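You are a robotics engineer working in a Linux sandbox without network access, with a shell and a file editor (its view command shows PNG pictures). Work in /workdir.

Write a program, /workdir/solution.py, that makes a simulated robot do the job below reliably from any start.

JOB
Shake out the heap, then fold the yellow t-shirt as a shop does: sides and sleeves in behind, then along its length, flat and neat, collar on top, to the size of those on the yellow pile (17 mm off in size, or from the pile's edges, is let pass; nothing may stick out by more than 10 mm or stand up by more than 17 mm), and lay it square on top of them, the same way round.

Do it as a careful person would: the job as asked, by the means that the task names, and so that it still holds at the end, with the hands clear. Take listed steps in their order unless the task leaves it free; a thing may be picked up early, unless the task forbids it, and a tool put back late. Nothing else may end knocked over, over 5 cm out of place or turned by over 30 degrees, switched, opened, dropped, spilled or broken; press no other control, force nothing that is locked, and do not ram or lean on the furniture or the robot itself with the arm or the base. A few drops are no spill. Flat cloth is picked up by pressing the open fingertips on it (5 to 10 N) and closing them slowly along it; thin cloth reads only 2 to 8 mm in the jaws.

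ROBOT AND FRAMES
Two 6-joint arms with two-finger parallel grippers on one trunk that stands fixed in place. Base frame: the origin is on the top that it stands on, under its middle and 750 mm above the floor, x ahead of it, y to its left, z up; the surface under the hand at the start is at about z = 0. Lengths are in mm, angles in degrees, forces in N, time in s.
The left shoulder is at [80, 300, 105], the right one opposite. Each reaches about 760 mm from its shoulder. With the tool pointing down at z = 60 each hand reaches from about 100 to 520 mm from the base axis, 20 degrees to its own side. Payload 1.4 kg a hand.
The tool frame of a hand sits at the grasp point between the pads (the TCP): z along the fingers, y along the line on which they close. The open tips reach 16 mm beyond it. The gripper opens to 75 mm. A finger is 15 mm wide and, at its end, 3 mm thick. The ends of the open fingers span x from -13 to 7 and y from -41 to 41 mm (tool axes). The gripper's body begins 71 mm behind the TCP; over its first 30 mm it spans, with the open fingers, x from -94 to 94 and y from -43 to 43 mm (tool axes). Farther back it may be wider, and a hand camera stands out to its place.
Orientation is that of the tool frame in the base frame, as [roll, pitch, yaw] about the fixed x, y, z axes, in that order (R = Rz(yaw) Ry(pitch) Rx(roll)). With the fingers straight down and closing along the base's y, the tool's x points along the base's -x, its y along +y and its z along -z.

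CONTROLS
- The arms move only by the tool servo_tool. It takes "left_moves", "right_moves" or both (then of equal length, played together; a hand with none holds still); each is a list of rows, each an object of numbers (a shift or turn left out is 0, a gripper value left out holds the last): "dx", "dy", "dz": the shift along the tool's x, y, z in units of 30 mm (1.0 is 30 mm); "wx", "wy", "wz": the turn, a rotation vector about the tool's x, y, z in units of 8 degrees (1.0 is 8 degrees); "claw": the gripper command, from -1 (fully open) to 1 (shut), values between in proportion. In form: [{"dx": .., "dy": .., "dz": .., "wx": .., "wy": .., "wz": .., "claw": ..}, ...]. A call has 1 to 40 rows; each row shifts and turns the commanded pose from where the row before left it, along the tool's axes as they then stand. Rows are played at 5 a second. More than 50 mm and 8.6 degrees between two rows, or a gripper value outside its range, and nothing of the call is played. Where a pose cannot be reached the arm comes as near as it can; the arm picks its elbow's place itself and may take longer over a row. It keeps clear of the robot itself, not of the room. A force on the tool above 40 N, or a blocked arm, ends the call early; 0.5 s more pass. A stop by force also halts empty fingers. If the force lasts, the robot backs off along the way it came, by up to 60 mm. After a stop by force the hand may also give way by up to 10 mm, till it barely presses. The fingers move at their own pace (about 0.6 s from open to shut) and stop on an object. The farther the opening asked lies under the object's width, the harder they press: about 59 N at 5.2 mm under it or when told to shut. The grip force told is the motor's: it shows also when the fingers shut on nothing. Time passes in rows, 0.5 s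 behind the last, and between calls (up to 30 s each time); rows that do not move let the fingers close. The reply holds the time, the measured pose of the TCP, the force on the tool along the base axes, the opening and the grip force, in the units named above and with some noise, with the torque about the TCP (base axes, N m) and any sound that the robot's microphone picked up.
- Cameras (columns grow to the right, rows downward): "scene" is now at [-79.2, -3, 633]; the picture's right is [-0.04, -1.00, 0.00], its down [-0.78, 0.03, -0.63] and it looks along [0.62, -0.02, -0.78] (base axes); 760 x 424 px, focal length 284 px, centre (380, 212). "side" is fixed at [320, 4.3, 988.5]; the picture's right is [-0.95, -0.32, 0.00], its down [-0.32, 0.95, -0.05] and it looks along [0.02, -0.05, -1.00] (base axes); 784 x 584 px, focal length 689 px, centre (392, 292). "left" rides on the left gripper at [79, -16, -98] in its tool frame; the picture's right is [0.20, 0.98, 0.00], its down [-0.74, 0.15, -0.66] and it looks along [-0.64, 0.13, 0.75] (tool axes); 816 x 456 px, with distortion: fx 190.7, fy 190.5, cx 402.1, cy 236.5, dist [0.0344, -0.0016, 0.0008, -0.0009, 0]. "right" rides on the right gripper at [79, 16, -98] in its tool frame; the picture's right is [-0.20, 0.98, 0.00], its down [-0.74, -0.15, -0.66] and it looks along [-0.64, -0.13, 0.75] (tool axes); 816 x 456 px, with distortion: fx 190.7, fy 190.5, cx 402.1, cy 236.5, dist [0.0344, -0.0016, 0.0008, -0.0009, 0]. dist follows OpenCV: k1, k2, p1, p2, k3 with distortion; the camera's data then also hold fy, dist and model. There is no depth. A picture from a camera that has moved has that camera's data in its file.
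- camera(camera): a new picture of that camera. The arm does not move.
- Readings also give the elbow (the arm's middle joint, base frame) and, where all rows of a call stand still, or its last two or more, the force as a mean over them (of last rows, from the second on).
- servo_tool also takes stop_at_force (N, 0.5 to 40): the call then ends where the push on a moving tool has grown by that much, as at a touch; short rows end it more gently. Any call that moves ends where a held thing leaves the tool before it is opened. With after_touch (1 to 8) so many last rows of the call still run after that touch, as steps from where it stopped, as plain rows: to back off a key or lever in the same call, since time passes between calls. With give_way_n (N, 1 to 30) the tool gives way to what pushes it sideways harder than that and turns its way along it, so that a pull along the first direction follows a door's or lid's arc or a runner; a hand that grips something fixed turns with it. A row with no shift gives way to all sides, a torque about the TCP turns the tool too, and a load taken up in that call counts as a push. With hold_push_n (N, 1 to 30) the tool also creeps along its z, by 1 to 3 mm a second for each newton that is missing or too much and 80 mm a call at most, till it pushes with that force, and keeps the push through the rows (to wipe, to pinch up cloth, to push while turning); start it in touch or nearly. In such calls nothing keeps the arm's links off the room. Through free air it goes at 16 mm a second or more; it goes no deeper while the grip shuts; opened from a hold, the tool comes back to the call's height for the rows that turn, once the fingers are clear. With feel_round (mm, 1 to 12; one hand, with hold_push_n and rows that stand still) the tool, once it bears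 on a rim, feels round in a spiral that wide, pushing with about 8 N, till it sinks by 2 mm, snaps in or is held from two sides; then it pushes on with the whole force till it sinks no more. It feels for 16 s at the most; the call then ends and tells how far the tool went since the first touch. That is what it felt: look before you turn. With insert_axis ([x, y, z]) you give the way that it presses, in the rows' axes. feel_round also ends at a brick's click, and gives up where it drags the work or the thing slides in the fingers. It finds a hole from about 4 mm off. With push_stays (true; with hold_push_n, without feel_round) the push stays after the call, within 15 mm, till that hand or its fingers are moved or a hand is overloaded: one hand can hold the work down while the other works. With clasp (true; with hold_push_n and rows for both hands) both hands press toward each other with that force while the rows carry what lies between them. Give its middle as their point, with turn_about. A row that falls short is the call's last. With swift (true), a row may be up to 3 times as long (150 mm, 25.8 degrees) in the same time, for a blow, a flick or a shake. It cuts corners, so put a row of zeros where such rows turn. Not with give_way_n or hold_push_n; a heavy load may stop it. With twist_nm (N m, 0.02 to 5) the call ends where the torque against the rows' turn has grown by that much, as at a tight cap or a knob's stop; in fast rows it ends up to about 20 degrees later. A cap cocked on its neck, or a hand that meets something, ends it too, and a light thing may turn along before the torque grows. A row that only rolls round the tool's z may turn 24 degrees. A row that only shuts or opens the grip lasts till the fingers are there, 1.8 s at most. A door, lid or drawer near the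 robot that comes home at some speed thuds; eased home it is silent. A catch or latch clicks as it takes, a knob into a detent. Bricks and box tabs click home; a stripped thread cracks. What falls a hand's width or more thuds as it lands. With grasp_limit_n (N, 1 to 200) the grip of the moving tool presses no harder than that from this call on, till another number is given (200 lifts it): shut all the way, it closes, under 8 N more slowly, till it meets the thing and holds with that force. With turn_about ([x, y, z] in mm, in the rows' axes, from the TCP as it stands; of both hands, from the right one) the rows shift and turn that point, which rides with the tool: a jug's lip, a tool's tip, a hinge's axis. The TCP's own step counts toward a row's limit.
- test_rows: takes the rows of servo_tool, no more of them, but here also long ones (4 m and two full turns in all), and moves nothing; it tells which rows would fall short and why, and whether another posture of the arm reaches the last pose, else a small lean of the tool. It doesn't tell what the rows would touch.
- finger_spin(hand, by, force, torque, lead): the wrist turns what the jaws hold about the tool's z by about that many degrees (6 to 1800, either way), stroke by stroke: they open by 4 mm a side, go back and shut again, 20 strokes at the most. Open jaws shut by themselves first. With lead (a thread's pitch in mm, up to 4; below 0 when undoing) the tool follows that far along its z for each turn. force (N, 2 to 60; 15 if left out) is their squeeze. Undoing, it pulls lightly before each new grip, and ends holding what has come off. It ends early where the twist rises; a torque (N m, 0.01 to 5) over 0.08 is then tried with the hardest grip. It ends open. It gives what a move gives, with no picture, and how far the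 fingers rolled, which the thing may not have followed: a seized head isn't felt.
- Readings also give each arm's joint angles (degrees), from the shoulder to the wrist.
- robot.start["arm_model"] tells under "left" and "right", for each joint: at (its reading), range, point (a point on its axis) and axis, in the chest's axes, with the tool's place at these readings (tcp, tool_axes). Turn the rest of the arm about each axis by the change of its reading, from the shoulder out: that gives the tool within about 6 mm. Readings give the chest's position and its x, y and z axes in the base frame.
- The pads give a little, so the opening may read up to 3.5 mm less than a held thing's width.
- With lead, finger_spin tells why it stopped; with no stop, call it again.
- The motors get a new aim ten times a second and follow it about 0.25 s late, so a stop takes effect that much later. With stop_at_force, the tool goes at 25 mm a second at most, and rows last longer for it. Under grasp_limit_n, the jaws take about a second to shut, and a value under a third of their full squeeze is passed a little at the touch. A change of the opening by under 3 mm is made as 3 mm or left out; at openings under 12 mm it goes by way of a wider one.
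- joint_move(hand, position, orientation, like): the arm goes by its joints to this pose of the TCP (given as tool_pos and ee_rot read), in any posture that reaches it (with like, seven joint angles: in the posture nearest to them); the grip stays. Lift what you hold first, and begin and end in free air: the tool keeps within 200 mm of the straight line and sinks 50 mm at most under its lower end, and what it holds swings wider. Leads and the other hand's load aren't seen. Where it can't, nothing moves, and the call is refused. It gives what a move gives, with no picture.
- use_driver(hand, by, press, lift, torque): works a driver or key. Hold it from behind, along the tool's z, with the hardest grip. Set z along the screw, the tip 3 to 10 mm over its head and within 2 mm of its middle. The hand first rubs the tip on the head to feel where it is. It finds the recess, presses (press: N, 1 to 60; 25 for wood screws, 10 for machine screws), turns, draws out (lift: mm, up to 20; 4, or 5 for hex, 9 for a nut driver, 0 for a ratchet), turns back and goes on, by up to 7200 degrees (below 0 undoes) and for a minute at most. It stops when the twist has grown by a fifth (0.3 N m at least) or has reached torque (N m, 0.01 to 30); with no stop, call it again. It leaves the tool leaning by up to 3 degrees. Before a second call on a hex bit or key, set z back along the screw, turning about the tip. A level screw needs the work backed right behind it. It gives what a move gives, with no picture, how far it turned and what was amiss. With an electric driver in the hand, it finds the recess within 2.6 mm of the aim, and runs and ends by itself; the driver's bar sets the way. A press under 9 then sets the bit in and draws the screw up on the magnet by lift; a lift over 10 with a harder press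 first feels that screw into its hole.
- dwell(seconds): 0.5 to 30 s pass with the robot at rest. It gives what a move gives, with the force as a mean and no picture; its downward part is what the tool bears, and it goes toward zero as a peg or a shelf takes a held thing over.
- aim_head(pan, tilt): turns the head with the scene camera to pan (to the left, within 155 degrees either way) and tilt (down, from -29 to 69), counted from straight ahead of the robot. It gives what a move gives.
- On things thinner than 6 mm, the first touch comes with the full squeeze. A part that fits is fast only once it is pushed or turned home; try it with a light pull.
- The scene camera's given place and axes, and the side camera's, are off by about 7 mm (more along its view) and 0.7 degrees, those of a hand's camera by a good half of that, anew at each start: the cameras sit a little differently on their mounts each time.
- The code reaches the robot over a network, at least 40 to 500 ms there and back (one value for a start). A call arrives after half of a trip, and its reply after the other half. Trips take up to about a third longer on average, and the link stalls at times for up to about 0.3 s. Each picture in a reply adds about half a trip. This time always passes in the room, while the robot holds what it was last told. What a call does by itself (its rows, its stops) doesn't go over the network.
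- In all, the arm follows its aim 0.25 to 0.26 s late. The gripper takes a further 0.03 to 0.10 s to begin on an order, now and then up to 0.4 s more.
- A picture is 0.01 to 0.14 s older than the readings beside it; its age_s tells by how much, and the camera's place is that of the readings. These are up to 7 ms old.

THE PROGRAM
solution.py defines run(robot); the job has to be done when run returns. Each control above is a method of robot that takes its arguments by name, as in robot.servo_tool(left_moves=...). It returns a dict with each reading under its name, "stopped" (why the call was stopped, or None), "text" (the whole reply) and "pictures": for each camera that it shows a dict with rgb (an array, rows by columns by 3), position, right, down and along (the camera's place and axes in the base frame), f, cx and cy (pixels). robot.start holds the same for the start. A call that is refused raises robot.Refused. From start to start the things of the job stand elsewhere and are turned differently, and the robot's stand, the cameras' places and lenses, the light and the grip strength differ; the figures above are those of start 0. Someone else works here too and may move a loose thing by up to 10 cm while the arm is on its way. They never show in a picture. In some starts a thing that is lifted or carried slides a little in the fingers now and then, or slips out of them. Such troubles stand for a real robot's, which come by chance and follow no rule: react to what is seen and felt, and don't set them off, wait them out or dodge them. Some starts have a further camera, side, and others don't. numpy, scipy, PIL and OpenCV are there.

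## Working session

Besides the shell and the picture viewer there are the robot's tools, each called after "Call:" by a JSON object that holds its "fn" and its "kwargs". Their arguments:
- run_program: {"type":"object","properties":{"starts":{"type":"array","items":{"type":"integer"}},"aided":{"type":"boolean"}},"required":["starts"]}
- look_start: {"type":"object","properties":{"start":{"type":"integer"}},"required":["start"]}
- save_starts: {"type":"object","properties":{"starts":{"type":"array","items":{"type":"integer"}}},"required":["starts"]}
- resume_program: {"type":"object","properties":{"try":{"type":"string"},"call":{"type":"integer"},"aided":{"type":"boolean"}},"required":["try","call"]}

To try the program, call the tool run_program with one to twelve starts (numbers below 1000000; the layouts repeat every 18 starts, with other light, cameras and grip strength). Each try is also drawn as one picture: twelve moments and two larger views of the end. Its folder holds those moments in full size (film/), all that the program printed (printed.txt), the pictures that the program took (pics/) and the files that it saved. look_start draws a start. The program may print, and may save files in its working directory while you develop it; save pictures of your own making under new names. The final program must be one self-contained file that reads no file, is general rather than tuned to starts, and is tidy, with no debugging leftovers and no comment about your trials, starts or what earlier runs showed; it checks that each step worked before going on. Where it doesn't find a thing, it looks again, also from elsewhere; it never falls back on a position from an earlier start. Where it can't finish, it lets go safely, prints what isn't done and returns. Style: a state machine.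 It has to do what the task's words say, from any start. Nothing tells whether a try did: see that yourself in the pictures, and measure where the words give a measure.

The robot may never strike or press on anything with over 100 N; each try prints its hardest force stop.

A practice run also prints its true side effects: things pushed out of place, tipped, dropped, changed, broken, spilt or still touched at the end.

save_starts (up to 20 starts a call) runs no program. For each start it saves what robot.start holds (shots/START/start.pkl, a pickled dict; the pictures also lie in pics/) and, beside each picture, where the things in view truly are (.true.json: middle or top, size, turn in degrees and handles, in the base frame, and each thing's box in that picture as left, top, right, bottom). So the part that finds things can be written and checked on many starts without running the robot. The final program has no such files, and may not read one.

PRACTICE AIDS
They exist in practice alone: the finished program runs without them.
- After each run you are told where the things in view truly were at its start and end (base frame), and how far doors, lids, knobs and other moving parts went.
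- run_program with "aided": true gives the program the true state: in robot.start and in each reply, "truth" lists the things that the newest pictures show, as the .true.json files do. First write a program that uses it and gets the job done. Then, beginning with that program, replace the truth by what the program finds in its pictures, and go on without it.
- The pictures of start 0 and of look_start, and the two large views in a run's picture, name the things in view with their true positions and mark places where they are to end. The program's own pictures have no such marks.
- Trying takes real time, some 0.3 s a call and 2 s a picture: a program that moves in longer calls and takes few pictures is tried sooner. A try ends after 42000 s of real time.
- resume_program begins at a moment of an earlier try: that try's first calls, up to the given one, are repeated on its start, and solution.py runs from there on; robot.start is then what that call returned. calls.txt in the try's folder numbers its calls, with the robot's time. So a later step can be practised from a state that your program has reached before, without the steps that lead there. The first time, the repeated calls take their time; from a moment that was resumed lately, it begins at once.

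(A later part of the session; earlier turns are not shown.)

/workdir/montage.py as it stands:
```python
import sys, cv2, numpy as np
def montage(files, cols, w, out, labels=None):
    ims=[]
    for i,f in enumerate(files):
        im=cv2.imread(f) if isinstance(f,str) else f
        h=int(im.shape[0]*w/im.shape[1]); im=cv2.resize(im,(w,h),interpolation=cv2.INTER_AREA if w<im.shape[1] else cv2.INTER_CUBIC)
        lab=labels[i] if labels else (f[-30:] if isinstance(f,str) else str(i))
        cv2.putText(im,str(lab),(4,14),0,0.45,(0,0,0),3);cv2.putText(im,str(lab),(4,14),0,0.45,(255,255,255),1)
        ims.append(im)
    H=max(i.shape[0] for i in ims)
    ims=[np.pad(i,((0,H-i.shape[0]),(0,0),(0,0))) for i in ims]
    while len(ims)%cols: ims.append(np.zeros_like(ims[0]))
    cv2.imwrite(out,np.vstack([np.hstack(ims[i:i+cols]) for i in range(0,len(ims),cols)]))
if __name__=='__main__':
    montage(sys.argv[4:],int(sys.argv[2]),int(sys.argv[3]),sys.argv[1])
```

```bash
cd /workdir && cat src/d_skills.py
```

```text
# ------------------------------------------------------------------ skills

HOVER, RIM_LEAN, ASLANT = 30.0, 16.0, 10.0
CAMERA = np.array([79.0, -16.0, -98.0])


class Spot:
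    """A place to pinch, as the head's camera sees it, with the hand's attitude and opening.

    The outline round the focus, which lies between the heights, guides the hand. A hand that scoops does not press:
    it skims the table as it shuts, and moves by so much."""

    def __init__(self, xy, att, gap, heights=(4.0,), floor=2.0, focus=None, scoop=None):
        self.xy, self.att, self.gap, self.heights, self.scoop = xy, att, gap, heights, scoop
        self.focus = xy if focus is None else focus
        x, y, z = tool_frame(att[:2], att[2])[2]
        self.touch = floor + 7 * abs(x) + (gap / 2 + 3) * abs(y) - TIP * z


def facing(frame, hand, twist, forward, inward=0.0):
    """A hand's attitude in a frame: turned toward the other hand, its fingertips swung forward and inward."""
    return np.append(turn2(frame.heading) @ [forward, -SIDE[hand] * inward], frame.heading - SIDE[hand] * twist)


def pitched(frame, hand, inward, pitch):
    """The attitude of a hand that holds an edge which runs across a frame: leaned inward, then pitched about that edge.

    Both hands also lean toward the tray's side, which gives the left one reach and lifts the right one's camera."""
    att = facing(frame, hand, 90, 0, inward + SIDE[hand] * ASLANT)
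    return attitude_of(rotation(-pitch * at(direction(frame.heading + 90), 0.0)) @ tool_frame(att[:2], att[2]))


class Skills:
    """Looking, pinching, shaking, laying down and sliding the tray."""

    def __init__(self, robot):
        self.robot, self.arms = robot, Arms(robot)
        self.head = None
        self.work = Frame((0, 0))
        self.edges = []
        self.pile = self.pile_size = self.home = None
        # What a hand's readings have to be more than the true place, sideways and upward.
        self.offset, self.level = {hand: np.zeros(2) for hand in HANDS}, {hand: 0.0 for hand in HANDS}

    # Looking

    def picture(self, camera):
        picture, arms = self.robot.camera(camera=camera)["pictures"][camera], self.arms
        return HandView(picture, arms.tcp(camera), arms.frame(camera), arms.opening(camera)) if camera in HANDS else View(picture)

    def look(self, pan, tilt):
        if self.head != (round(pan), tilt):
            self.head = (round(pan), tilt)
            self.arms.reading = self.robot.aim_head(pan=self.head[0], tilt=tilt)
        return self.picture("scene")

    def look_at_shirt(self, tilt=57, aside=0):
        view = self.look(bearing(self.work.place([400, 0])) + aside, tilt)
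        corners = self.pile.box(*self.pile_size / 2 + 12)
        view.ignore(np.concatenate([raised(corners, 0.0), raised(corners, PILE_TOP)]))
        return view

    def look_at_hanging(self, hands):
        middle = np.mean([self.arms.tcp(hand) for hand in hands], 0)
        return hanging(self.look_at_shirt(45), Frame(middle, self.work.heading), (-240.0, 240.0), middle[2])

    def match(self, hand, view, scene, spot):
        """Matches the cloth round a spot in the hand's picture to the head's, and keeps the offset between them."""
        step, reach = 1.5, 24
        wide = raster(*[(-(40 + reach) * step, (40.5 + reach) * step)] * 2, step)
        near, shifts = wide[reach:-reach, reach:-reach], wide[40:-40, 40:-40]
        weight, seen, expected = np.exp(-(near ** 2).sum(-1) / (2 * 33.0 ** 2)), 1.0, 1.0
        for z in spot.heights:
            points = raised(spot.focus + self.offset[hand] + near, z + self.level[hand])
            weight *= view.covers(points)
            seen = np.minimum(seen, 2 * view.sample(view.cloth & ~view.print, points) - 1)
            expected = np.minimum(expected, 2 * scene.sample(scene.cloth & ~scene.print, raised(spot.focus + wide, z)) - 1)
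        seen = seen * weight / max(weight.sum(), 1.0)
        score = cv2.matchTemplate(expected.astype(np.float32), seen.astype(np.float32), cv2.TM_CCORR)
        best = np.unravel_index(np.argmax(score - 0.05 * (shifts ** 2).sum(-1) / 20.0 ** 2), score.shape)
        if score[best] < 0.6 or abs(shifts[best]).max() > (reach - 1) * step:
            raise Trouble("the cloth is no longer where it was seen")
        self.offset[hand] = self.offset[hand] - shifts[best]
        return np.linalg.norm(shifts[best])

    # Handling cloth

    def rest(self, hands=HANDS, high=False):
        x, z = (270.0, 400.0) if high else (330.0, 230.0)
        return Leg({hand: self.arms.goal(hand, np.array([x, SIDE[hand] * 320, z])) for hand in hands}, free=True)

    def shifted(self, hands, by, gap=None):
        return {hand: Goal(by=by, gap=gap) for hand in hands}

    def abreast(self, u, half, z, v=0.0, turn=0.0, rise=0.0):
        """A leg for both hands to the two sides of a place, turned about it or with the left one raised."""
        frame = self.work.moved(u, v, turn)
        return Leg({hand: self.arms.goal(hand, frame.point(0, SIDE[hand] * half, z + SIDE[hand] * rise)) for hand in HANDS})

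    def along_hem(self, u, half, z, lean, twist=90.0, **pace):
        """A leg for hands that hold the hem flat between their pads."""
        return Leg({hand: Goal(self.work.point(u, SIDE[hand] * half, z), facing(self.work, hand, twist, lean))
                    for hand in HANDS}, **pace)

    def over(self, spots, height, firm=True, **pace):
        return Leg({hand: Goal(at(spot.xy + self.offset[hand], spot.touch + self.level[hand] + height), spot.att, spot.gap, firm)
                    for hand, spot in spots.items()}, **pace)

    def press(self, spots):
        """Presses the open fingertips down till they bear, and keeps the level at which they do."""
        arms = self.arms
        give = {hand: np.linalg.norm(spot.xy - shoulder(hand)[:2]) / 22 - 2 if spot.scoop is None else 8.0
                for hand, spot in spots.items()}
        legs = [self.over(spots, 15.0, pace=22)]
        for _ in range(4):
            arms.move(legs + [Leg({hand: Goal(at(spot.xy + self.offset[hand], spot.touch + self.level[hand] - give[hand]), firm=True)
                                   for hand, spot in spots.items()}, pace=8)])
            self.level.update({hand: arms.tcp(hand)[2] - spot.touch for hand, spot in spots.items()})
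            if all(arms.tcp(hand)[2] - arms.pos[hand][2] > 2 + 0.4 * give[hand] for hand in spots):
                return give
            legs = []
        raise Trouble("the fingertips do not meet the table")

    def sight(self, spots, scene):
        """Has the hands' cameras check their spots, from above and again once the fingertips have felt the level."""
        self.arms.move([self.over(spots, HOVER + 45, False, free=True), self.over(spots, HOVER)])
        views = {hand: self.picture(hand) for hand in spots}
        for hand, spot in spots.items():
            self.match(hand, views[hand], scene, spot)
        give = self.press(spots)
        return give, max([self.match(hand, views[hand], scene, spot) for hand, spot in spots.items()])

    def pinch(self, spots, scene):
        """Sets the open fingertips on their spots, undoes the slide that the soft arm makes in pressing, and shuts them."""
        arms = self.arms
        give, astray = self.sight(spots, scene)
        if astray > 4.6:
            arms.move([Leg({hand: Goal(at(arms.pos[hand], arms.tcp(hand)[2] + 12), firm=True) for hand in spots})])
            give = self.press(spots)
        settle, shut = {}, {}
        for hand, spot in spots.items():
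            sink, scoop = (give[hand], np.zeros(3)) if spot.scoop is None else (0.0, spot.scoop)
            settle[hand] = Goal(by=(arms.pos[hand] - arms.tcp(hand)) * [1, 1, -1] - sink * UP, firm=True)
            shut[hand] = Goal(by=scoop, gap=15.0, firm=True)
        arms.move([Leg(settle, pace=8), Leg(shut, pace=5), Leg({hand: Goal(gap=0.0, firm=True) for hand in spots})])

    def take(self, find_spots, least=0.7):
        """Looks, pinches the spots that find_spots gives for the picture, and tries anew if the fingers hold too little."""
        self.offset = {hand: np.clip(offset, -18, 18) for hand, offset in self.offset.items()}
        self.level = {hand: np.clip(level, -10, 10) for hand, level in self.level.items()}
        for tries_left in (2, 1, 0):
            scene = self.look_at_shirt()
            spots = find_spots(scene)
            try:
                self.pinch(spots, scene)
                self.check_grip(spots, least if tries_left else 0.7)
                return spots
            except Trouble as trouble:
                log('=   retry', trouble)
                self.offset.update({hand: np.zeros(2) for hand in spots})
                self.arms.move(self.release(spots) + [self.rest(spots)])
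                if not tries_left or isinstance(trouble, Blocked):
                    raise

    def spots(self, frame, wishes, gap, play=45.0):
        """The spots for hands that are to pinch at (u, v, heading) of a frame."""
        places = {hand: frame.place(wish[:2]) for hand, wish in wishes.items()}
        atts = self.arms.stance({hand: (places[hand] + self.offset[hand], frame.heading + wish[2])
                                 for hand, wish in wishes.items()}, play)
        return {hand: Spot(places[hand], atts[hand], gap) for hand in wishes}

    def tip_spot(self, hand, shape, way):
        """The spot at which the fingers straddle the tip of the cloth that points farthest in a direction."""
        tip = shape.tip(way)
        inward = shape.inward(tip)
        straight = bearing(radial(hand, self.work.place(tip))) - self.work.heading
        heading = straight + np.clip(wrap(2 * (bearing(inward) - straight)) / 2, -45, 45)
        return self.spots(self.work, {hand: (*(tip + 18 * inward), heading)}, 42.0)

    def arcs(self, ends, bow):
        """The legs that turn pinched edges over, each on a bow from where it lies to its end, a place and attitude."""
        def on_bow(hand, angle):
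            start, (end, att), share = at(self.arms.pos[hand], TIP), ends[hand], (1 - np.cos(angle)) / 2
            height = bow * np.linalg.norm(end[:2] - start[:2]) / 2
            return Goal(start + (end - start) * share + height * np.sin(angle) * UP,
                        self.arms.att[hand] + (att - self.arms.att[hand]) * share)

        return [Leg({hand: on_bow(hand, angle) for hand in ends}, pace=34) for angle in np.radians([25, 55, 90, 125, 155, 180])]

    def check_grip(self, hands, least=0.7):
        if min(self.arms.opening(hand) for hand in hands) < least:
            raise Trouble("the fingers hold too little")

    def release(self, hands, gap=30.0, rise=65.0, away=(0.0, 0.0)):
        return [Leg({hand: Goal(gap=gap) for hand in hands}), Leg({hand: Goal(by=at(away, rise)) for hand in hands})]

    def smooth_off(self, heading, stroke=22.0, rise=14.0):
        """The legs that let go of an edge which stands in the jaws, and stroke it over in a direction."""
        way = direction(heading)
        return [Leg(self.shifted(HANDS, at(9 * way, 0.0), 22.0), rows=2),
                Leg(self.shifted(HANDS, at(stroke * way, rise)), pace=16), Leg(self.shifted(HANDS, 55 * UP))]

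    def pat(self, hand, places, heading, floor):
        """Pats cloth flat with the open fingertips, which feel for the level at the first of the places."""
        att = self.arms.stance({hand: (np.mean(places, 0), heading)}, 20.0)[hand]
        spots = [{hand: Spot(place, att, 44.0, floor=floor)} for place in places]
        self.offset[hand], self.level[hand] = np.zeros(2), 0.0
        self.arms.move([self.over(spots[0], 70.0, False, free=True)])
        self.press(spots[0])
        legs = [self.over(spots[0], 42.0, False)]
        for spot in spots[1:]:
            legs += [self.over(spot, 42.0, False), self.over(spot, -7.0, False, pace=25), self.over(spot, 42.0, False)]
        self.arms.move(legs + [self.rest([hand])])

    def shake(self, hands, stroke=100.0, times=2):
        arms = self.arms
        tops = {hand: arms.pos[hand].copy() for hand in hands}
        arms.play({hand: [arms.row_to(hand, tops[hand] - drop * UP, arms.att[hand], 0.0)
                          for drop in (stroke, 0.0) * times] for hand in hands}, swift=True)
        self.check_grip(hands)

    def tauten(self, limit, step=20.0):
        """Parts the hands till the cloth between them pulls; returns half of its span."""
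        def half(place):
            return (self.work.local(place("left"))[1] - self.work.local(place("right"))[1]) / 2

        def part(by):
            way = at(direction(self.work.heading + 90), 0.0)
            self.arms.move([Leg({hand: Goal(self.arms.pos[hand] + SIDE[hand] * by * way) for hand in HANDS})])

        while half(self.arms.pos.get) - half(self.arms.tcp) < 7 and half(self.arms.pos.get) < limit:
            part(step)
        strain = half(self.arms.pos.get) - half(self.arms.tcp)
        if strain > 13:
            part(7 - strain)
        self.check_grip(HANDS)
        return half(self.arms.tcp)

    def holding_hands(self):
        return [hand for hand in HANDS if self.arms.gap[hand] == 0 and self.arms.opening(hand) > 0.7]

    def let_go(self):
        """Lowers what is held to the free part of the table, opens the hands and withdraws them."""
        arms = self.arms
        aloft = [hand for hand in self.holding_hands() if arms.pos[hand][2] > 110]
        idle = [hand for hand in HANDS if hand not in aloft]

        def carried(z):
            shift = self.work.place([340, 70]) - np.mean([arms.pos[hand][:2] for hand in aloft], 0)
            return [Leg({hand: arms.goal(hand, at(arms.pos[hand][:2] + shift, z)) for hand in aloft})]

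        steps = [lambda: self.release(idle)] * bool(idle) + [lambda hand=hand: [self.rest([hand])] for hand in idle]
        steps += [lambda: carried(420), lambda: carried(140), lambda: self.release(aloft, 45)[:1],
                  lambda: [self.rest(aloft)]] * bool(aloft)
        for legs in steps:
            try:
                arms.move(legs(), grasp_limit_n=200)
            except (Trouble, self.robot.Refused):
                continue

    # The tray

    def find_pile(self):
        """Finds the bare pile: where it was last, or else anywhere on the table."""
        self.arms.move([self.rest(high=True)])
        pans = [] if self.pile is None else [bearing(self.pile.origin + [80, 0])]
        for pan in pans + [-35, 0, 35, -70, 70]:
            view = self.look(pan, 54)
            guess = pile_guess(view)
            if guess is not None and view.covers(raised(guess.box(150, 125), RIM_TOP)).all():
                found = Folded(view, guess, (PILE_TOP - 6, RIM_TOP))
                self.pile = found.frame
                return view, found
        raise Trouble("the yellow pile is not seen")

    def look_from_above(self):
        """A picture of the pile, for which the right hand holds its camera straight over it."""
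        att = facing(self.pile, "right", -90, 30, 13)
        place = at(self.pile.origin, 390) - tool_frame(att[:2], att[2]) @ (CAMERA * [1, -1, 1])
        self.arms.move([Leg({"right": Goal(place, att, 20.0)}), Leg({}, rows=2)])
        return self.picture("right")

    def rim_goal(self, pile, z, out=0.0, gap=None):
        place = pile.point(0, -self.pile_size[1] / 2 - TRAY_MARGIN - out, z)
        att = self.arms.leaned_clear("right", at(place, max(z, 70)), facing(pile, "right", 0, 0, RIM_LEAN), direction(pile.heading))
        return {"right": Goal(place, att, gap, z < 70)}

    def sight_rim(self):
        """Brings the right hand over the middle of the tray's right rim; returns the pile's frame as that hand reads it."""
        pile, grid = self.pile, raster((-90.0, 0.0), (-60.0, 80.0), 1.0)
        legs = [Leg(self.rim_goal(pile, 150, 10, 22.0))]
        for _ in range(3):
            self.arms.move(legs + [Leg(self.rim_goal(pile, 70, 6))])
            view, rim = self.picture("right"), pile.moved(0, -self.pile_size[1] / 2 - TRAY_MARGIN)
            tray = pieces(view.shows(view.dark, raised(rim.place(grid), RIM_TOP)), 300)
            across = np.percentile(Shape(tray[0], grid).border(1, -1, -90, 0)[:, 1], 70) if tray else -np.inf
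            if across < -55:
                break
            pile, legs = pile.moved(0, across + 2), []
            if abs(across) < 22:
                return pile
        raise Trouble("the tray's rim is not where it was seen")

    def slide_tray(self, target):
        """Takes the tray by the middle of its right rim and slides it till the pile is at the target."""
        arms, pile = self.arms, self.sight_rim()
        target = Frame(target.origin + pile.origin - self.pile.origin, target.heading)
        for aside in (0.0, -6.0, 6.0):
            arms.move([Leg(self.rim_goal(pile, 50, 6 + aside)), Leg(self.rim_goal(pile, 25, 6 + aside), pace=9)])
            if arms.tcp("right")[2] < 33:
                pile, target = pile.moved(0, -aside), target.moved(0, -aside)
                break
            arms.move([Leg(self.shifted(["right"], 28 * UP))])
        else:
            raise Trouble("the fingers do not get down round the tray's rim")
        arms.move([Leg(self.rim_goal(pile, 25, 0, 0.0), rows=2)], grasp_limit_n=25)
        self.check_grip(["right"])
        self.home = self.home or self.pile
        arms.move([Leg(self.rim_goal(target, 26), pace=18)])
        lag = (arms.pos["right"] - arms.tcp("right"))[:2]
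        arms.move([Leg(self.rim_goal(Frame(target.origin + lag, target.heading), 26), pace=12)])
        arms.move([Leg(self.rim_goal(target, 26, 2, 16.0)), Leg(self.rim_goal(target, 60, 10), pace=20),
                   Leg(self.rim_goal(target, 150, 20))], grasp_limit_n=200)
        self.pile = Frame(target.origin - pile.origin + self.pile.origin, target.heading)
```

```bash
cd /workdir && cat src/e_job.py
```

```text
# ------------------------------------------------------------------ the job

PARKED, BESIDE = (310.0, -395.0), (392.0, -215.0)
ROUNDED_EDGES = (8.0, 6.0)
FOLD_ALLOWANCE, TAPER, CUFF = 10.0, 0.036, 310.0
SCOOP_PITCH, SCOOP_GAP, SCOOP_START, SCOOP_END = 32.0, 64.0, -14.0, 28.0
MOST_REGRIPS, MOST_ATTEMPTS, MOST_TROUBLES = 14, 5, 30
LAST_START, TIME_LIMIT = 1700.0, 2400.0
STEPS = ("shaking the heap out", "folding the sides in", "folding the shirt along its length",
         "laying it square on the pile")


class Spoilt(Trouble):
    """The shirt does not lie as a state needs it; it has to be shaken out anew."""


class Job(Skills):
    """The state machine. A state looks, checks what it finds, acts, and returns the next state."""

    def __init__(self, robot):
        super().__init__(robot)
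        self.holder, self.holds_end, self.turned, self.regrips = "left", False, False, 0
        self.half_span, self.drape, self.spreads = 0.0, None, 0
        self.hem = self.shirt = self.lean = None
        self.sides_open = []
        self.bare, self.on_pile = None, {}
        self.steps_done, self.attempts = 0, 1

    def survey(self):
        self.edges = table_edges([self.look(pan, 52) for pan in (45, 0, -45)])
        self.arms.walls = [edge for edge in self.edges if abs(wrap(bearing(edge[0]) - 150)) < 90]
        return self.park_tray

    def park_tray(self):
        """Slides the tray out of the room that the spread shirt needs."""
        found = self.find_pile()[1]
        self.pile_size = np.array([found.length, found.width]) + ROUNDED_EDGES
        if self.work.local(self.pile.box(*self.pile_size / 2 + TRAY_MARGIN))[:, 1].max() < -250:
            return self.grab_heap
        self.slide_tray(self.work.moved(*PARKED))
        return self.park_tray

    # Shaking out

    def find_heap(self):
        for aside in (15, -25, 55):
            try:
                return lying(self.look_at_shirt(54, aside), Frame((0, 0)), (80, 640), (-480, 640), (55.0,), 4.0).core()
            except Trouble:
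                continue
        raise Trouble("the heap is not seen")

    def grab(self, hand, place, heights):
        """Shuts a hand on cloth from above, lower each time till it holds some."""
        arms = self.arms
        for z in heights:
            arms.move([Leg({hand: Goal(gap=OPEN_GAP)}), Leg({hand: arms.goal(hand, at(place, z + 70))}),
                       Leg({hand: arms.goal(hand, at(place, z))}, pace=30), Leg({hand: Goal(gap=15.0)}, rows=3),
                       Leg({hand: Goal(gap=0.0)})])
            if arms.opening(hand) > 0.7:
                return
        raise Trouble("the fingers got no hold of the shirt")

    def grab_heap(self):
        arms = self.arms
        arms.move([self.rest(high=True)])
        place = self.find_heap()
        hand = "left" if place[1] > -130 else "right"
        arms.move([Leg({hand: arms.goal(hand, at(place, 230.0))}), Leg({hand: Goal(gap=OPEN_GAP)})])
        place = place + lying(self.picture(hand), Frame(place), (-190, 190), (-190, 190), (55.0,), 4.0).core()
        self.grab(hand, place, (76.0, 40.0, 4.0))
        self.holder, self.holds_end, self.regrips = hand, False, 0
        return self.hang

    def dangling(self, hands, u, v, z):
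        """A leg for the holder, at v on its own side, and for the other hand next to it."""
        places = {hand: (v, z) if hand == self.holder else (v - 130, max(z - 80, 50)) for hand in hands}
        return Leg({hand: self.arms.goal(hand, self.work.point(u, SIDE[self.holder] * v, z))
                    for hand, (v, z) in places.items()})

    def take_lowest(self, hands, keep):
        """Trails the lowest tip of the hanging shirt on the table, and has the hand that is not the holder take it."""
        side, taker = SIDE[self.holder], OTHER[self.holder]
        length = np.clip(self.arms.tcp(self.holder)[2] - self.look_at_hanging(hands).extent(1)[0], 200, 525)
        keep = keep and length > (390 if len(hands) == 1 else 225)
        start = np.array([250.0, -80.0 if len(hands) == 1 else -10.0])
        legs = [self.dangling(hands, *start + share * ([425, 210] - start), max(length + z, 60))
                for share, z in ((0.0, 25), (0.62, -65), (1.0, -200))]
        letting_go = [hand for hand in hands if hand == taker or not keep]
        if not keep:
            legs.append(self.dangling(hands, 410, 200, 70))
        if letting_go:
            legs += self.release(letting_go, 45) + [self.rest(letting_go)]
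        self.arms.move(legs)
        self.take(lambda scene: self.tip_spot(taker, lying(scene, self.work, (120, 480), (-220, 220)), (-1, -0.7 * side)))
        self.holder, self.holds_end = taker, True
        return self.stretch if keep else self.hang

    def hang(self):
        """Hangs the shirt from one hand and shakes it. What hangs lowest is a corner of the hem or a cuff."""
        hands, other = [self.holder], OTHER[self.holder]
        self.count_regrip()
        self.arms.move([Leg(self.shifted(hands, 60 * UP)),
                        Leg({**self.dangling(hands, 330, 40, 220).goals, **self.rest([other]).goals}),
                        self.dangling(hands, 330, 20, 550)])
        self.shake(hands)
        return self.take_lowest(hands, self.holds_end)

    def stretch(self):
        """Pulls the shirt taut between the hands and shakes it."""
        lift = Leg({hand: Goal(by=np.array([0, SIDE[hand] * 25 * (self.arms.pos[OTHER[hand]][2] > 40), 70]))
                    for hand in HANDS if self.arms.pos[hand][2] < 40})
        self.arms.move([lift, self.abreast(380, 130, 240), self.abreast(400, 130, 490)])
        self.half_span = self.tauten(255)
        self.shake(HANDS)
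        self.drape = self.look_at_hanging(HANDS)
        return self.choose_regrip

    def count_regrip(self):
        self.regrips += 1
        if self.regrips > MOST_REGRIPS:
            raise Spoilt("the shirt does not come open")

    def choose_regrip(self):
        """Where a whole edge hangs below, both hands take its corners; else one hand takes the lowest tip."""
        drape = self.drape
        self.count_regrip()
        self.turned, self.spreads = False, 0
        if drape.depth > 175 + 3.5 * abs(drape.tilt) and 225 < drape.breadth < 335 and drape.overhang < 45:
            return self.lay_lower_edge
        apex = drape.tip((0, -1), 10.0)[0]
        if drape.depth < 300 and abs(apex) > 40:
            self.holder = "right" if apex > 0 else "left"
        return self.untwist if drape.depth < 130 and self.half_span < 190 else self.trade

    def untwist(self):
        """One hand lets go of a shirt that is wound round itself."""
        self.arms.move([Leg({OTHER[self.holder]: Goal(gap=45.0)}, rows=3)])
        return self.hang

    def trade(self):
        """The holder keeps its grip, and the other hand gives up its own for the lowest tip."""
        self.arms.move([self.dangling(HANDS, 350, 65, 520)])
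        self.shake(HANDS)
        return self.take_lowest(HANDS, True)

    def lay_lower_edge(self):
        """Levels the lower edge of the hanging shirt, and lays it on the table toward the robot."""
        half, rise = (self.half_span - 14) * direction(-np.clip(self.drape.tilt, -30, 30))
        self.arms.move([self.abreast(255, half, 460, rise=rise), Leg({}, rows=3)])
        drape = self.look_at_hanging(HANDS)
        v, z = turn2(drape.tilt) @ [drape.middle, -drape.depth]
        v, depth = np.clip(-v, -50, 50), np.clip(-z, 200, 430)
        self.arms.move([self.abreast(u, half, depth + z, v, rise=rise) for u, z in ((255, 30), (290, -15), (400, -45), (440, -110))]
                       + [self.abreast(445, min(half, 165), 58, v)] + self.release(HANDS, 40, 80) + [self.rest()])
        self.hem = self.work.moved(320, 0)
        return self.take_hem

    def turn_over(self):
        """Sets the hem down turned by a right angle, so that each hand can take the other's corner."""
        way_down = ((380, 20, 450, -45), (345, 110, 390, -80), (325, 130, 200, -88), (315, -85, 40, -98))
        self.arms.move([self.abreast(u, self.half_span, z, v, turn) for u, v, z, turn in way_down]
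                       + self.release(HANDS, 40, 80) + [self.rest()])
        self.hem, self.turned = self.work.moved(313, -90, 80), True
        return self.take_hem

    def hem_corners(self, scene):
        """The spots on the near edge of the cloth, just inside its corners, at which the fingers close across it."""
        shape = lying(scene, self.hem, (-130, 130), (-250, 250))
        left, right = (shape.tip((-1.7, side)) for side in (1, -1))
        turn = bearing(left - right) - 90
        if np.linalg.norm(left - right) < 200 or abs(turn) > 40:
            raise Spoilt("the hem does not lie open")
        frame = self.hem.moved(*(left + right) / 2, turn)
        shape = lying(scene, frame, (-90, 90), (-260, 260))
        wishes = {}
        for hand in HANDS:
            side = SIDE[hand]
            v = shape.edge(1, side, 10, 36)[0]
            u = shape.edge(0, -1, *sorted([v - 30 * side, v - 6 * side]))[0]
            wishes[hand] = (u + 5, v - 13 * side, -90 * side)
        self.half_span = (wishes["left"][1] - wishes["right"][1]) / 2
        return self.spots(frame, wishes, 34.0)

    def take_hem(self):
        """Shakes the shirt by the corners of its near edge, and tells whether that is the hem, with the print to the robot."""
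        self.take(self.hem_corners)
        log('=   hem half', I(self.half_span))
        if not 118 < self.half_span < 165:
            return self.stretch
        half = self.half_span = max(self.half_span + 4, 140)
        self.arms.move([Leg(self.shifted(HANDS, 70 * UP)), self.along_hem(380, half - 8, 240, 45),
                        self.along_hem(420, half, 490, 82)])
        self.shake(HANDS)
        self.drape = self.look_at_hanging(HANDS)
        depths, print_depth = self.drape.depths(), self.drape.print_depth()
        whole = np.median(depths) > (363 if self.regrips < MOST_REGRIPS - 4 else 320) and min(depths) > 230
        if not whole or (print_depth is not None and print_depth < 180):
            return self.choose_regrip
        return self.turn_over if print_depth is None and not self.turned else self.spread

    def spread(self):
        """Draws the shirt out over the table's edge, so that it lies face down with its hem toward the robot."""
        half = self.half_span
        dip = [self.along_hem(u, half, z, lean) for u, z, lean in ((330, 450, 80), (450, 330, 70), (575, 215, 55))]
        self.arms.move(dip + [self.along_hem(590, half, 460, 80), self.along_hem(590, half, 440, 78, rows=3),
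                              self.along_hem(244, half, 118, 20, 62), self.along_hem(128, half - 2, 24, 20, 48, pace=30)]
                       + self.release(HANDS, 24, 70) + [self.rest()])
        self.hem, self.spreads = self.work.moved(122, 0), self.spreads + 1
        return self.check_spread

    def check_spread(self):
        """The shirt has to lie face down, open and square to the robot, with both sleeves out."""
        shirt = Spread(self.look_at_shirt(), self.hem)
        reach = min(SIDE[hand] * shirt.shape.tip((0, SIDE[hand]))[1] for hand in HANDS) - shirt.half
        log('=   spread', I([shirt.length, shirt.half, *[SIDE[hand] * shirt.shape.tip((0, SIDE[hand]))[1] for hand in HANDS], shirt.frame.heading]), I(shirt.frame.origin))
        self.turned = shirt.shape.print_area < 1500
        if self.turned and shirt.half > 142 and reach > 12 and abs(wrap(shirt.frame.heading - self.work.heading)) < 7:
            self.shirt, self.sides_open, self.steps_done = shirt.frame, list(HANDS), 1
            return self.fold_side
        if self.spreads > 2:
            raise Spoilt("the shirt does not lie flat")
        return self.take_hem

    # Folding

    def fold_side(self):
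        """Turns one side in, by its cuff and its corner of the hem together."""
        own = self.sides_open[0]
        side, gap = SIDE[own], 30.0
        outward = side * direction(self.shirt.heading + 90)

        def cuff_and_corner(scene):
            shape = lying(scene, self.shirt, (-40, 500), (-290, 290))
            border = shape.border(1, side, 220, 440)
            outer = border[side * border[:, 1] > (side * border[:, 1]).max() - 32]
            u, v = outer[len(outer) // 2]
            near = max(22.0, 150 - self.work.local(self.shirt.place([0, 150 * side]))[0])
            corner = shape.edge(1, side, near - 12, near + 18)[0]
            wishes = {own: (u, v - 8 * side, 0.0), OTHER[own]: (near, corner - 6 * side, 0.0)}
            return self.spots(self.shirt, wishes, gap, 20.0)

        ends = {}
        for hand, spot in self.take(cuff_and_corner).items():
            u, v = self.shirt.local(spot.xy)
            flap = side * v - (self.pile_size[1] / 2 + FOLD_ALLOWANCE + TAPER * (u - CUFF))
            place = self.shirt.place([u + 2 * TAPER * flap - 4 * (hand != own), v - 2 * side * flap]) + self.offset[hand]
            ends[hand] = at(place, 28.0), spot.att + at(18 * outward, 0.0)
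        self.arms.move(self.arcs(ends, 0.92))
        self.check_grip(HANDS)
        self.arms.move(self.smooth_off(bearing(-outward)) + [self.rest()])
        self.sides_open.pop(0)
        return self.fold_side if self.sides_open else self.fold_length

    def inside_edges(self, shape, low, high, inset):
        """The places across a shape, so far inside its side edges, for two hands that face each other; sets their lean."""
        across = {hand: SIDE[hand] * max(SIDE[hand] * shape.edge(1, SIDE[hand], low, high)[0] - inset, 60) for hand in HANDS}
        self.lean = np.clip(30 + 0.7 * (68 - (across["left"] - across["right"]) / 2), 26, 38)
        return across

    def hem_ends(self, scene):
        """The spots on the hem of the strip, in the middle of the sides that are turned in on it."""
        strip = Spread(scene, self.shirt, 8.0)
        log('=   strip', I([strip.length, strip.half, strip.frame.heading]), I(strip.frame.origin), [I([strip.shape.edge(1, side, u, u + 50)[0] for side in (1, -1)]) for u in (10, 110, 210, 320)])
        if abs(2 * strip.half + 10 - self.pile_size[1]) > 25:
            raise Spoilt("the sides are not folded in as they should be")
        self.shirt, self.steps_done, spots = strip.frame, 2, {}
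        for hand, v in self.inside_edges(strip.shape, 14, 50, 20.0).items():
            u = strip.shape.edge(0, -1, *sorted([v - 24 * SIDE[hand], v]))[0] + 10
            att = attitude(strip.frame.heading - 108 * SIDE[hand], self.lean + 2)
            spots[hand] = Spot(strip.frame.place([u, v]), att, 38.0, (4.0, 10.0))
        return spots

    def shoulder_corner(self, hand, frame, guess):
        """Where the shoulder end and the side edge of the strip lie, as a hand that is over them sees it."""
        side = SIDE[hand]
        shape = lying(self.picture(hand), frame, (guess - 130, guess + 100), sorted([10 * side, 160 * side]),
                      (7.0 + self.level[hand],))
        v = shape.edge(1, side, guess - 110, guess - 60)[0]
        return np.array([shape.edge(0, 1, *sorted([v - 45 * side, v - 15 * side]))[0], v])

    def fold_length(self):
        """Takes the hem, with the sides that are turned in on it, and lays it on the shoulders."""
        spots, arms = self.take(self.hem_ends, 2.3), self.arms
        frames = {hand: Frame(self.shirt.origin + self.offset[hand], self.shirt.heading) for hand in HANDS}
        across = {hand: frames[hand].local(arms.tcp(hand))[1] + 3 * SIDE[hand] for hand in HANDS}
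        atts = {hand: facing(self.shirt, hand, 97, 0, self.lean) for hand in HANDS}
        shift, end, skew = 0.0, 346.0, 0.0

        def carried(u, z, atts=atts):
            return Leg({hand: Goal(frames[hand].point(u + SIDE[hand] * skew, across[hand] + shift, z + self.level[hand]), atts[hand])
                        for hand in HANDS}, pace=35)

        legs = [carried(16, 60, {hand: spots[hand].att for hand in HANDS}), carried(28, 140), carried(42, 212),
                carried(130, 208), carried(200, 165), carried(247, 120)]
        for way_on in (((-52, 100), (-24, 72)), ((0, 46),)):
            arms.move(legs)
            self.check_grip(HANDS)
            self.side()
            corners = np.array([self.shoulder_corner(hand, frames[hand], end) for hand in HANDS])
            log('=   corners', I(corners), 'across', I(list(across.values())))
            end, shift = np.clip(corners[:, 0].mean() - 12, 280, 400), np.clip(corners[:, 1].mean(), -15, 15)
            skew = np.clip(0.3 * (corners[0, 0] - corners[1, 0]), -7, 7)
            legs = [carried(end + u, z) for u, z in way_on]
        arms.move(legs + self.smooth_off(self.shirt.heading) + [self.rest()])
        self.shirt = self.shirt.moved(end - 80, 0, 180)
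        return self.flatten

    def flatten(self):
        """Pats the folded shirt flat, from its middle to its open end."""
        frame = self.shirt = Folded(self.look_at_shirt(), self.shirt, (4.0, 16.0)).frame
        rows = [[frame.place([u, side * v]) for v in (-45, 45)] for u, side in ((35, 1), (-8, -1), (-50, 1), (-90, -1))]
        self.pat("right", np.concatenate(rows), frame.heading + 200, 9.0)
        return self.check_folded

    def check_folded(self):
        """The folded shirt has to be of the pile's size, with straight sides."""
        folded = Folded(self.look_at_shirt(), self.shirt, (4.0, 16.0))
        misfit = np.array([folded.length, folded.width]) + ROUNDED_EDGES - self.pile_size
        bulge = max(folded.shape.bulge(1, side, -75, 75) for side in (1, -1))
        log('=   bundle', I([folded.length, folded.width, folded.frame.heading]), I(folded.frame.origin), 'misfit', I(misfit), 'bulge', I(bulge))
        if abs(misfit).max() > 30 or bulge > 20:
            raise Spoilt("the folded shirt is not neat or not of the pile's size")
        self.shirt, self.steps_done = folded.frame, 3
        return self.fetch_tray

    # Stacking

    def fetch_tray(self):
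        """Slides the tray next to the folded shirt, where both hands reach the pile."""
        self.find_pile()
        edge = self.work.local(self.shirt.box(*self.pile_size / 2))[:, 1].min()
        target = self.work.moved(BESIDE[0], min(BESIDE[1], edge - 12 - TRAY_MARGIN - self.pile_size[1] / 2))
        if self.pile.near(target, 20, 8):
            return self.sight_pile
        self.slide_tray(target)
        return self.fetch_tray

    def sight_pile(self):
        """Has each hand find the bare pile by its print, from where that hand will let go of the shirt."""
        scene, pile = self.find_pile()
        self.bare = Folded(self.look_from_above(), pile.frame, (PILE_TOP - 4,))
        middle, spots = pile.shape.marks[:, 0].mean(), {}
        for hand in HANDS:
            xy = pile.frame.place([middle + 10, SIDE[hand] * 68])
            att = self.arms.leaned_clear(hand, at(xy + self.offset[hand], PILE_TOP + 50), pitched(pile.frame, hand, 30, 10),
                                         radial(hand, xy))
            spots[hand] = Spot(xy, att, 60.0, (PILE_TOP,), PILE_TOP - 2, pile.frame.place([middle, SIDE[hand] * 22]))
        on_table = dict(self.offset), dict(self.level)
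        self.sight(spots, scene)
        self.on_pile = {hand: (Frame(pile.frame.origin + self.offset[hand], pile.frame.heading), self.level[hand]) for hand in HANDS}
        self.offset, self.level = on_table
        self.arms.move([Leg(self.shifted(HANDS, 90 * UP)), self.rest()])
        return self.stack

    def fold_ends(self, scene):
        """The spots from which one finger scoops the fold up against the other, which comes down behind it."""
        self.shirt = Folded(scene, self.shirt, (4.0, 16.0)).frame
        frame, spots = self.shirt.moved(0, 0, 180), {}
        shape = lying(scene, frame, (-170, 170), (-150, 150), (5.0, 14.0))
        ahead, down = direction(SCOOP_PITCH)
        scoop = at((SCOOP_END - SCOOP_START - ahead * SCOOP_GAP / 2) * direction(frame.heading), -down * (SCOOP_GAP / 2 - 10))
        for hand, v in self.inside_edges(shape, -85, -45, 24.0).items():
            nose = shape.edge(0, -1, *sorted([v - 20 * SIDE[hand], v + 5 * SIDE[hand]]))[0]
            place = frame.place([nose + SCOOP_START + ahead * SCOOP_GAP / 2 - down * TIP, v])
            spots[hand] = Spot(place, pitched(frame, hand, self.lean, SCOOP_PITCH), SCOOP_GAP, (5.0, 14.0), 0.0,
                               frame.place([nose + 10, v + 8 * SIDE[hand]]), scoop)
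            log('=   fold end', I([nose, v]))
        return spots

    def stack(self):
        """Lifts the shirt by its fold, and draws it onto the pile from the collar's end, face up."""
        arms, half = self.arms, self.pile_size[0] / 2
        self.take(self.fold_ends, 4.4)
        on_table = {hand: (Frame(self.shirt.origin + self.offset[hand], self.shirt.heading + 180), self.level[hand]) for hand in HANDS}
        across = {hand: on_table[hand][0].local(arms.tcp(hand))[1] + 3 * SIDE[hand] for hand in HANDS}
        log('=   across', I(list(across.values())))

        def holding(places, u, z, pitch, pace=35):
            return Leg({hand: Goal(frame.point(u, across[hand], z + level), pitched(frame, hand, self.lean, pitch))
                        for hand, (frame, level) in places.items()}, pace=pace)

        lift = ((-80, 55, 30, 25), (-10, 165, 30), (15, 275, 45))
        arms.move([holding(on_table, *step) for step in lift] + [holding(self.on_pile, -half - 10, 275, 58, 28)])
        self.check_grip(HANDS)
        self.side()
        way_down = ((-half - 5, 245, 52, 18), (-half + 60, 222, 42, 25), (0, 180, 28, 30), (half - 82, 122, 15, 30),
                    (half - 53, 82, 12, 15))
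        arms.move([holding(self.on_pile, *step) for step in way_down])
        self.check_grip(HANDS)
        self.side()
        pat = [holding(self.on_pile, half - 15, z, 4, pace) for z, pace in ((120, 40), (PILE_TOP + TIP + 4, 18), (150, 40))]
        arms.move(self.smooth_off(self.pile.heading) + pat + [self.rest(high=True)])
        return self.check_stack

    def check_stack(self):
        """Seen from above, the shirt has to lie face up, with its print and its edges over those of the pile."""
        bare = self.bare
        shape = lying(self.look_from_above(), bare.frame, (-170, 170), (-150, 150), (PILE_TOP + 14,), 1.5)
        self.arms.move([self.rest(high=True)])
        if shape.print_area < 0.6 * bare.shape.print_area:
            raise Spoilt("the shirt does not lie face up")
        shift = shape.marks.mean(0) - bare.shape.marks.mean(0)
        over = [side * shape.edge(1, side, u, u + 50)[0] - bare.width / 2 for side in (1, -1) for u in (-85, 45)]
        over += [shape.edge(0, 1, v, v + 50)[0] - bare.length / 2 for v in (-75, 25)] + [-shape.extent(0)[0] - bare.length / 2]
        bulge = max(shape.bulge(1, 1, -75, 75), shape.bulge(1, -1, -75, 75), shape.bulge(0, 1, -60, 60))
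        log('=   stacked', 'bare', I([bare.length, bare.width]), 'print', I(shift), 'over', I(over), 'bulge', I(bulge))
        if max(*over, *abs(shift)) > 17 or bulge > 10:
            raise Spoilt("the shirt does not lie square on the pile")
        self.steps_done = 4
        return self.return_tray

    def return_tray(self):
        """Slides the tray back to where it stood."""
        if self.home is not None:
            self.find_pile()
            if not self.pile.near(self.home, 25, 15):
                self.slide_tray(self.home)
                return self.return_tray
            self.home = None
        return None

    # Starting over

    def clear_pile(self):
        """Lifts the shirt away from the tray or off the pile, and lets it down on the table."""
        self.arms.move([self.rest(high=True)])
        try:
            place, heights = lying(self.look_at_shirt(), self.pile, (-400, 400), (-400, 500), (15.0,), 4.0, 9000).core(), (30.0, 6.0)
        except Trouble:
            place, heights = self.pile.origin, (PILE_TOP + 12, PILE_TOP + 2)
        hand = "left" if place[1] > -60 else "right"
        self.grab(hand, place, heights)
        self.arms.move([Leg({hand: self.arms.goal(hand, at(place, 300))})])
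        self.let_go()
        return self.park_tray

    # Running

    def recover(self, state, trouble, failures):
        """The state to go on from after a trouble."""
        print(f"{state.__name__}: {trouble}")
        shaking = state in (self.hang, self.stretch, self.trade, self.lay_lower_edge, self.turn_over, self.take_hem, self.spread)
        holding = self.holding_hands()
        if shaking and len(holding) == 1 and not isinstance(trouble, Spoilt):
            self.holder = holding[0]
            return self.hang
        self.let_go()
        if shaking and not isinstance(trouble, Spoilt):
            return self.park_tray
        repeatable = state not in (self.fold_side, self.fold_length, self.stack) and not isinstance(trouble, Spoilt)
        if repeatable and failures % 3:
            return state
        if state in (self.survey, self.return_tray):
            return None
        self.steps_done, self.attempts = 0, self.attempts + 1
        if self.pile is None or self.attempts > MOST_ATTEMPTS or self.arms.reading["t"] > LAST_START:
            return self.return_tray
        on_tray = state in (self.park_tray, self.fetch_tray, self.sight_pile, self.stack, self.check_stack)
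        return self.clear_pile if on_tray else self.park_tray

    def run(self):
        state, troubles = self.survey, []
        while state is not None and len(troubles) < MOST_TROUBLES and self.arms.reading["t"] < TIME_LIMIT:
            try:
                state = self.step(state)
            except (Trouble, self.robot.Refused) as trouble:
                troubles.append(state)
                state = self.recover(state, trouble, troubles.count(state))
        if state is not None:
            self.let_go()
        undone = STEPS[self.steps_done:] + ("putting the tray back",) * (self.home is not None)
        print("not done: " + ", ".join(undone) if undone else "done: the shirt lies folded on the pile")

    def step(self, state):
        return state()
```

```bash
cd /workdir && cat devx.py && cat ov.py && cat hemall.py && cat stackv.py && cat pics.py && ls && ls runs 2>/dev/null | tail -30
```

```text
import time, os, builtins, glob, pickle, traceback
for _f in sorted(glob.glob('/workdir/src/[a-z]_*.py')): exec(compile(open(_f).read(),_f,'exec'))
np.set_printoptions(precision=1, suppress=True, linewidth=200)
def log(*a):
    with open('log.txt','a') as f: builtins.print(*a,file=f)
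def variant(): return int(os.getcwd().split('start')[-1].split('_')[0])
def I(v): return np.round(v).astype(int).tolist()
class Spy:
    """logs every call of the robot"""
    def __init__(s,robot): s._r=robot; s.start=robot.start; s.Refused=robot.Refused; s.t0=time.time(); s.truth=robot.start.get('truth'); s.tag=''; s.arms=None; s.n=0; s.cpu=0; s.t=0
    def thing(s,name):
        for t in s.truth or []:
            if t['name']==name: return t
    def shirt(s): return s.thing('yellow t-shirt')
    def __getattr__(s,name):
        f=getattr(s._r,name)
        def g(**k):
            cpu=time.process_time()-s.cpu; r=f(**k); s.n+=1; s.cpu=time.process_time(); s.t=r.get('t',s.t)
            if r.get('truth'): s.truth=r['truth']
            o=f" #{s.n} [{time.time()-s.t0:.0f}s t={r.get('t','')}] {'' if name=='servo_tool' else name} {k.get('camera','')}{s.tag} {r['stopped'] or ''}"; s.tag=''
            if name=='servo_tool':
                for h in HANDS:
                    if h+'_moves' in k:
                        p=np.array(r[h+'_tool_pos']); o+=f" | {h[0]}{len(k[h+'_moves'])} {I(p)}"+(f" e{I(p-s.arms.pos[h])} a{I(s.arms.att[h])}" if s.arms else '')+f" F{I(r[h+'_wrist_force'])} g{r[h+'_finger_gap']}/{r[h+'_grip_force']:.0f}"
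                ex=[l for l in r['text'].split('\n') if not l.startswith(('stops so far','t:','left_','right_','chest','head pan','left joints allow','right joints allow'))]
                if ex: o+="\n   >> "+" / ".join(ex)[:400]
            t=s.shirt()
            if t and name=='camera' and k['camera'] in ('scene','side'): o+=f" {I(t['own_corners'])} n{I(t['neck'])} open {t['lies_open']} top {t['top_z']}"
            log(o.replace(', ',',')); return r
        return g
def slot(n):
    """a distinct number for each of the runs started together"""
    for i in range(n):
        try:
            os.close(os.open(f'/workdir/slots/{i}',os.O_CREAT|os.O_EXCL)); return i
        except FileExistsError: pass
    return 0

class Stop(Exception): pass
SIDE_AFTER=('check_spread','fold_length','flatten','check_folded','check_stack')
class Dev(Job):
    """the job with logging; stops before a named state or after so many troubles"""
    stop_at=None; max_troubles=3; limit=330; unfold_limit=1e9
    def __init__(s,robot):
        r=Spy(robot); super().__init__(r); r.arms=s.arms; s.r=r; s.troubles=0
    def step(s,state):
        n=state.__name__; log(f'= {n} t={s.r.t} #{s.r.n}')
        if n in SIDE_AFTER: s.side()
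        if n==s.stop_at or s.r.t>s.limit or (s.r.t>s.unfold_limit and n in ('hang','trade','grab_heap')): raise Stop()
        return state()
    def side(s):
        try: s.r.camera(camera='side')
        except s.r.Refused: pass
    def peek(s,hands=False):
        s.side(); s.r.camera(camera='scene')
        if hands: s.r.camera(camera='left'); s.r.camera(camera='right')
    def recover(s,state,trouble,k):
        log('= TROUBLE',type(trouble).__name__,trouble,'| line',[f.name for f in traceback.extract_tb(trouble.__traceback__)][3:]); s.troubles+=1
        if s.troubles>=s.max_troubles: raise Stop()
        return super().recover(state,trouble,k)
    def look_at_hanging(s,hands):
        sh=super().look_at_hanging(hands); log(f'=   hang area {sh.area/1000:.0f}k print {sh.print_area:.0f} at {I(sh.marks.mean(0)) if len(sh.marks) else None} depths {I(sh.depths())} half {s.half_span:.0f} tilt/dep/w/over/mid {I([sh.tilt,sh.depth,sh.breadth,sh.overhang,sh.middle])}'); return sh
    def match(s,hand,view,scene,spot):
        d=super().match(hand,view,scene,spot); log(f'    match {hand} {I(spot.xy)} offset {I(s.offset[hand])} level {s.level[hand]:.0f} moved {d:.0f}'); return d
    def go(s,first=None):
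        if first: s.survey=getattr(s,first)
        try: s.run()
        except Stop: log('= STOP')
        except Exception: log('= CRASH',traceback.format_exc())
        log(f'= END t={s.r.t} real {time.time()-s.r.t0:.0f}')
def resumed(robot,pile=(337,-446,6)):
    j=Dev(robot); j.pile=Frame(pile[:2],pile[2]); j.pile_size=np.array([224,186.])
    j.edges=[(direction(a),o) for a,o in ((0,555),(90,425),(180,200),(-90,900))]; j.arms.walls=j.edges[1:3]
    return j
def guarded(f):
    def g(robot):
        try: f(robot)
        except Exception: log('= CRASH',traceback.format_exc())
    return g
def resumed_from(robot,run):
    """a Dev whose table edges and pile come from the pictures of an earlier run"""
    import sys; sys.path.insert(0,'/workdir')
    from vis import load
    j=Dev(robot); fs=sorted(glob.glob(f'/workdir/runs/{run}/pics/*_scene.png')); fs=[f for f in fs if '000_' not in f]
    j.edges=table_edges([View(load(f)) for f in fs[:3]]); j.arms.walls=[e for e in j.edges if abs(wrap(bearing(e[0])-150))<90]
    n=sum(l.startswith('= park_tray') for l in open(f'/workdir/runs/{run}/log.txt'))
    for k,f in enumerate(fs[3:3+min(n,2)]):
        v=View(load(f)); g=pile_guess(v); found=Folded(v,g,(PILE_TOP-6,RIM_TOP)); j.pile=found.frame; j.pile_size=np.array([found.length+4,found.width])
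        if k==0 and n>1: j.home=j.pile
    log('edges',[(round(bearing(e[0])),e[1]) for e in j.edges],'pile',I(j.pile.origin),round(j.pile.heading),j.pile_size)
    return j
import sys,glob,re
for d in sorted(glob.glob(f'runs/{sys.argv[1]}_start*'),key=lambda d:int(d.split('start')[-1])):
    n=d.split('start')[-1]
    if len(sys.argv)>2 and n not in sys.argv[2].split(','): continue
    o=['']
    for l in open(d+'/log.txt'):
        if not l.startswith('='): continue
        l=l[1:].strip()
        if l.startswith('hang area'):
            m=re.search(r'print (\d+).*half (\d+) tilt/dep/w/over/mid (.*)',l); t=eval(m[3])
            if o[-1].startswith(('hang','trade')): o[-1]+="(L%d)"%max(eval(re.search(r"depths (.*?])",l)[1]))
            else: o[-1]+=f'(h{m[2]} t{t[0]} d{t[1]} w{t[2]} o{t[3]}'+(' P' if int(m[1])>2000 else '')+')'
        elif l.startswith('TROUBLE'): o.append('!!'+l.split(' ',2)[2].split('|')[0].strip()[:28]+'!!')
        elif l.startswith('retry'): o.append('r:'+l.split()[2][:7])
        elif re.match(r'\w+ t=',l):
            s=l.split()[0]
            if s in ('choose_regrip','survey'): continue
            o.append(s+('@'+l.split('t=')[1].split('.')[0] if s in('grab_heap','spread','fold_side','take_hem','END','stack') else ''))
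        else: o.append(l[:200])
    print(n,' '.join(o)); print()
"""hemall.py RUN: every take_hem (lying hem and hang)"""
import sys,re; from pics import *
ims=[];lab=[]; rows=[]
for d in dirs(sys.argv[1]):
    n=d.split('start')[-1]
    if len(sys.argv)>2 and n not in sys.argv[2].split(','): continue
    A=listing(d); txt=open(d+'/log.txt').read()
    blocks=[b for b in re.split(r'\n(?== \w+ t=)',txt) if b.startswith('= take_hem')]
    visits=sorted({e[1] for e in A if e[0]=='take_hem'})
    for k,b in zip(visits,blocks):
        s=[e for e in A if e[1]==k and e[2]=='scene']
        m=re.search(r'area (\d+)k print (\d+) at (.*?) depths (\[.*?\])',b)
        g=re.findall(r' g([\d.]+)/',b)
        c=re.findall(r'(\[\[.*\]\]) n(\[.*?\])',b)
        print(n,k,m.groups() if m else None,g[-2:],c[-1] if m else '')
        ims.append(top(load(s[0][3]),(90,560),(-250,250),6,1.0)); lab.append(f'{n}/{k}')
        ims.append(load(s[-1][3])['rgb'][0:376,180:580,::-1]); lab.append(str(int(np.median(eval(m[4])))) if m else '')
montage([np.clip(i*1.3,0,255).astype(np.uint8) for i in ims],8,240,'v/a.png',lab)
import glob,cv2,sys
sys.path.insert(0,'.')
from montage import montage
from vis import *
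P=glob.glob('runs/%s*'%sys.argv[1])[0]+'/pics/'
f=lambda c:sorted(glob.glob(P+'*_%s.png'%c))
sc=f('scene'); sd=f('side'); l=f('left'); r=f('right')
crop=lambda p,x,y,w,h: cv2.imread(p)[y:y+h,x:x+w]
ims=[top(load(sd[-1]),(220,560),(-390,-50),66,0.7),top(load(r[-1]),(220,560),(-390,-50),66,0.7),crop(sc[-1],270,100,220,220),crop(l[-1],230,0,340,200),crop(l[-2],200,0,420,250),crop(r[-2],200,0,420,250)]
montage(ims,3,480,'v/a.png',['side','above','scene','level','left held','right held'])
"""pictures of a run by state: usage pics.py RUN STATE CAMERA which(last/first/all) [starts] [max]"""
import sys,glob,re,cv2,numpy as np
from montage import montage
from vis import load,top
def listing(d):
    """(state, visit, camera, file, log line) for every picture"""
    txt=open(d+'/log.txt').read()
    files={c:sorted(glob.glob(d+f'/pics/*_{c}.png')) for c in ('scene','side','left','right')}
    files={c:f[max(len(f)-txt.count('] camera '+c),0):] for c,f in files.items()}
    out=[]; state=None; visit=0
    for l in open(d+'/log.txt'):
        m=re.match(r'= (\w+) t=',l)
        if m: state=m[1]; visit+=1
        m=re.search(r'\] camera (\w+)',l)
        if m and files[m[1]]: out.append((state,visit,m[1],files[m[1]].pop(0),l))
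    return out
def dirs(run): return sorted(glob.glob(f'runs/{run}_*'),key=lambda s:int(s.split('start')[-1].split('_')[0]))
__pycache__
chk.py
cls.py
compl.py
dev.py
devx.py
dry.py
dry2.py
dry3.py
dryx.py
ends.py
fake.py
fitballs.py
foldv.py
hangs.py
hangv.py
hemall.py
hemstat.py
hemv.py
hs.py
kin.py
kintest.py
last.py
lastpics.py
montage.py
ov.py
pics
pics.py
probe.py
pt.py
runs
sheet.py
shots
show.py
sidev.py
sl.sh
slots
slv.py
solution.py
src
stackv.py
stages.py
start0
stereo.py
sumlog.py
t1.py
t2.py
t3.py
t4.py
t5.py
t6.py
t7.py
t8.py
tops.py
touchz.py
v
vis.py
054_start139
055_start144
055_start145
055_start146
055_start147
055_start148
055_start149
055_start150
055_start151
055_start152
055_start153
055_start154
055_start155
056_start153
057_start153
058_start153
059_start153
060_start153
061_start156
061_start157
061_start159
061_start160
061_start161
061_start162
061_start163
061_start164
061_start165
061_start166
061_start167
061_start168
```

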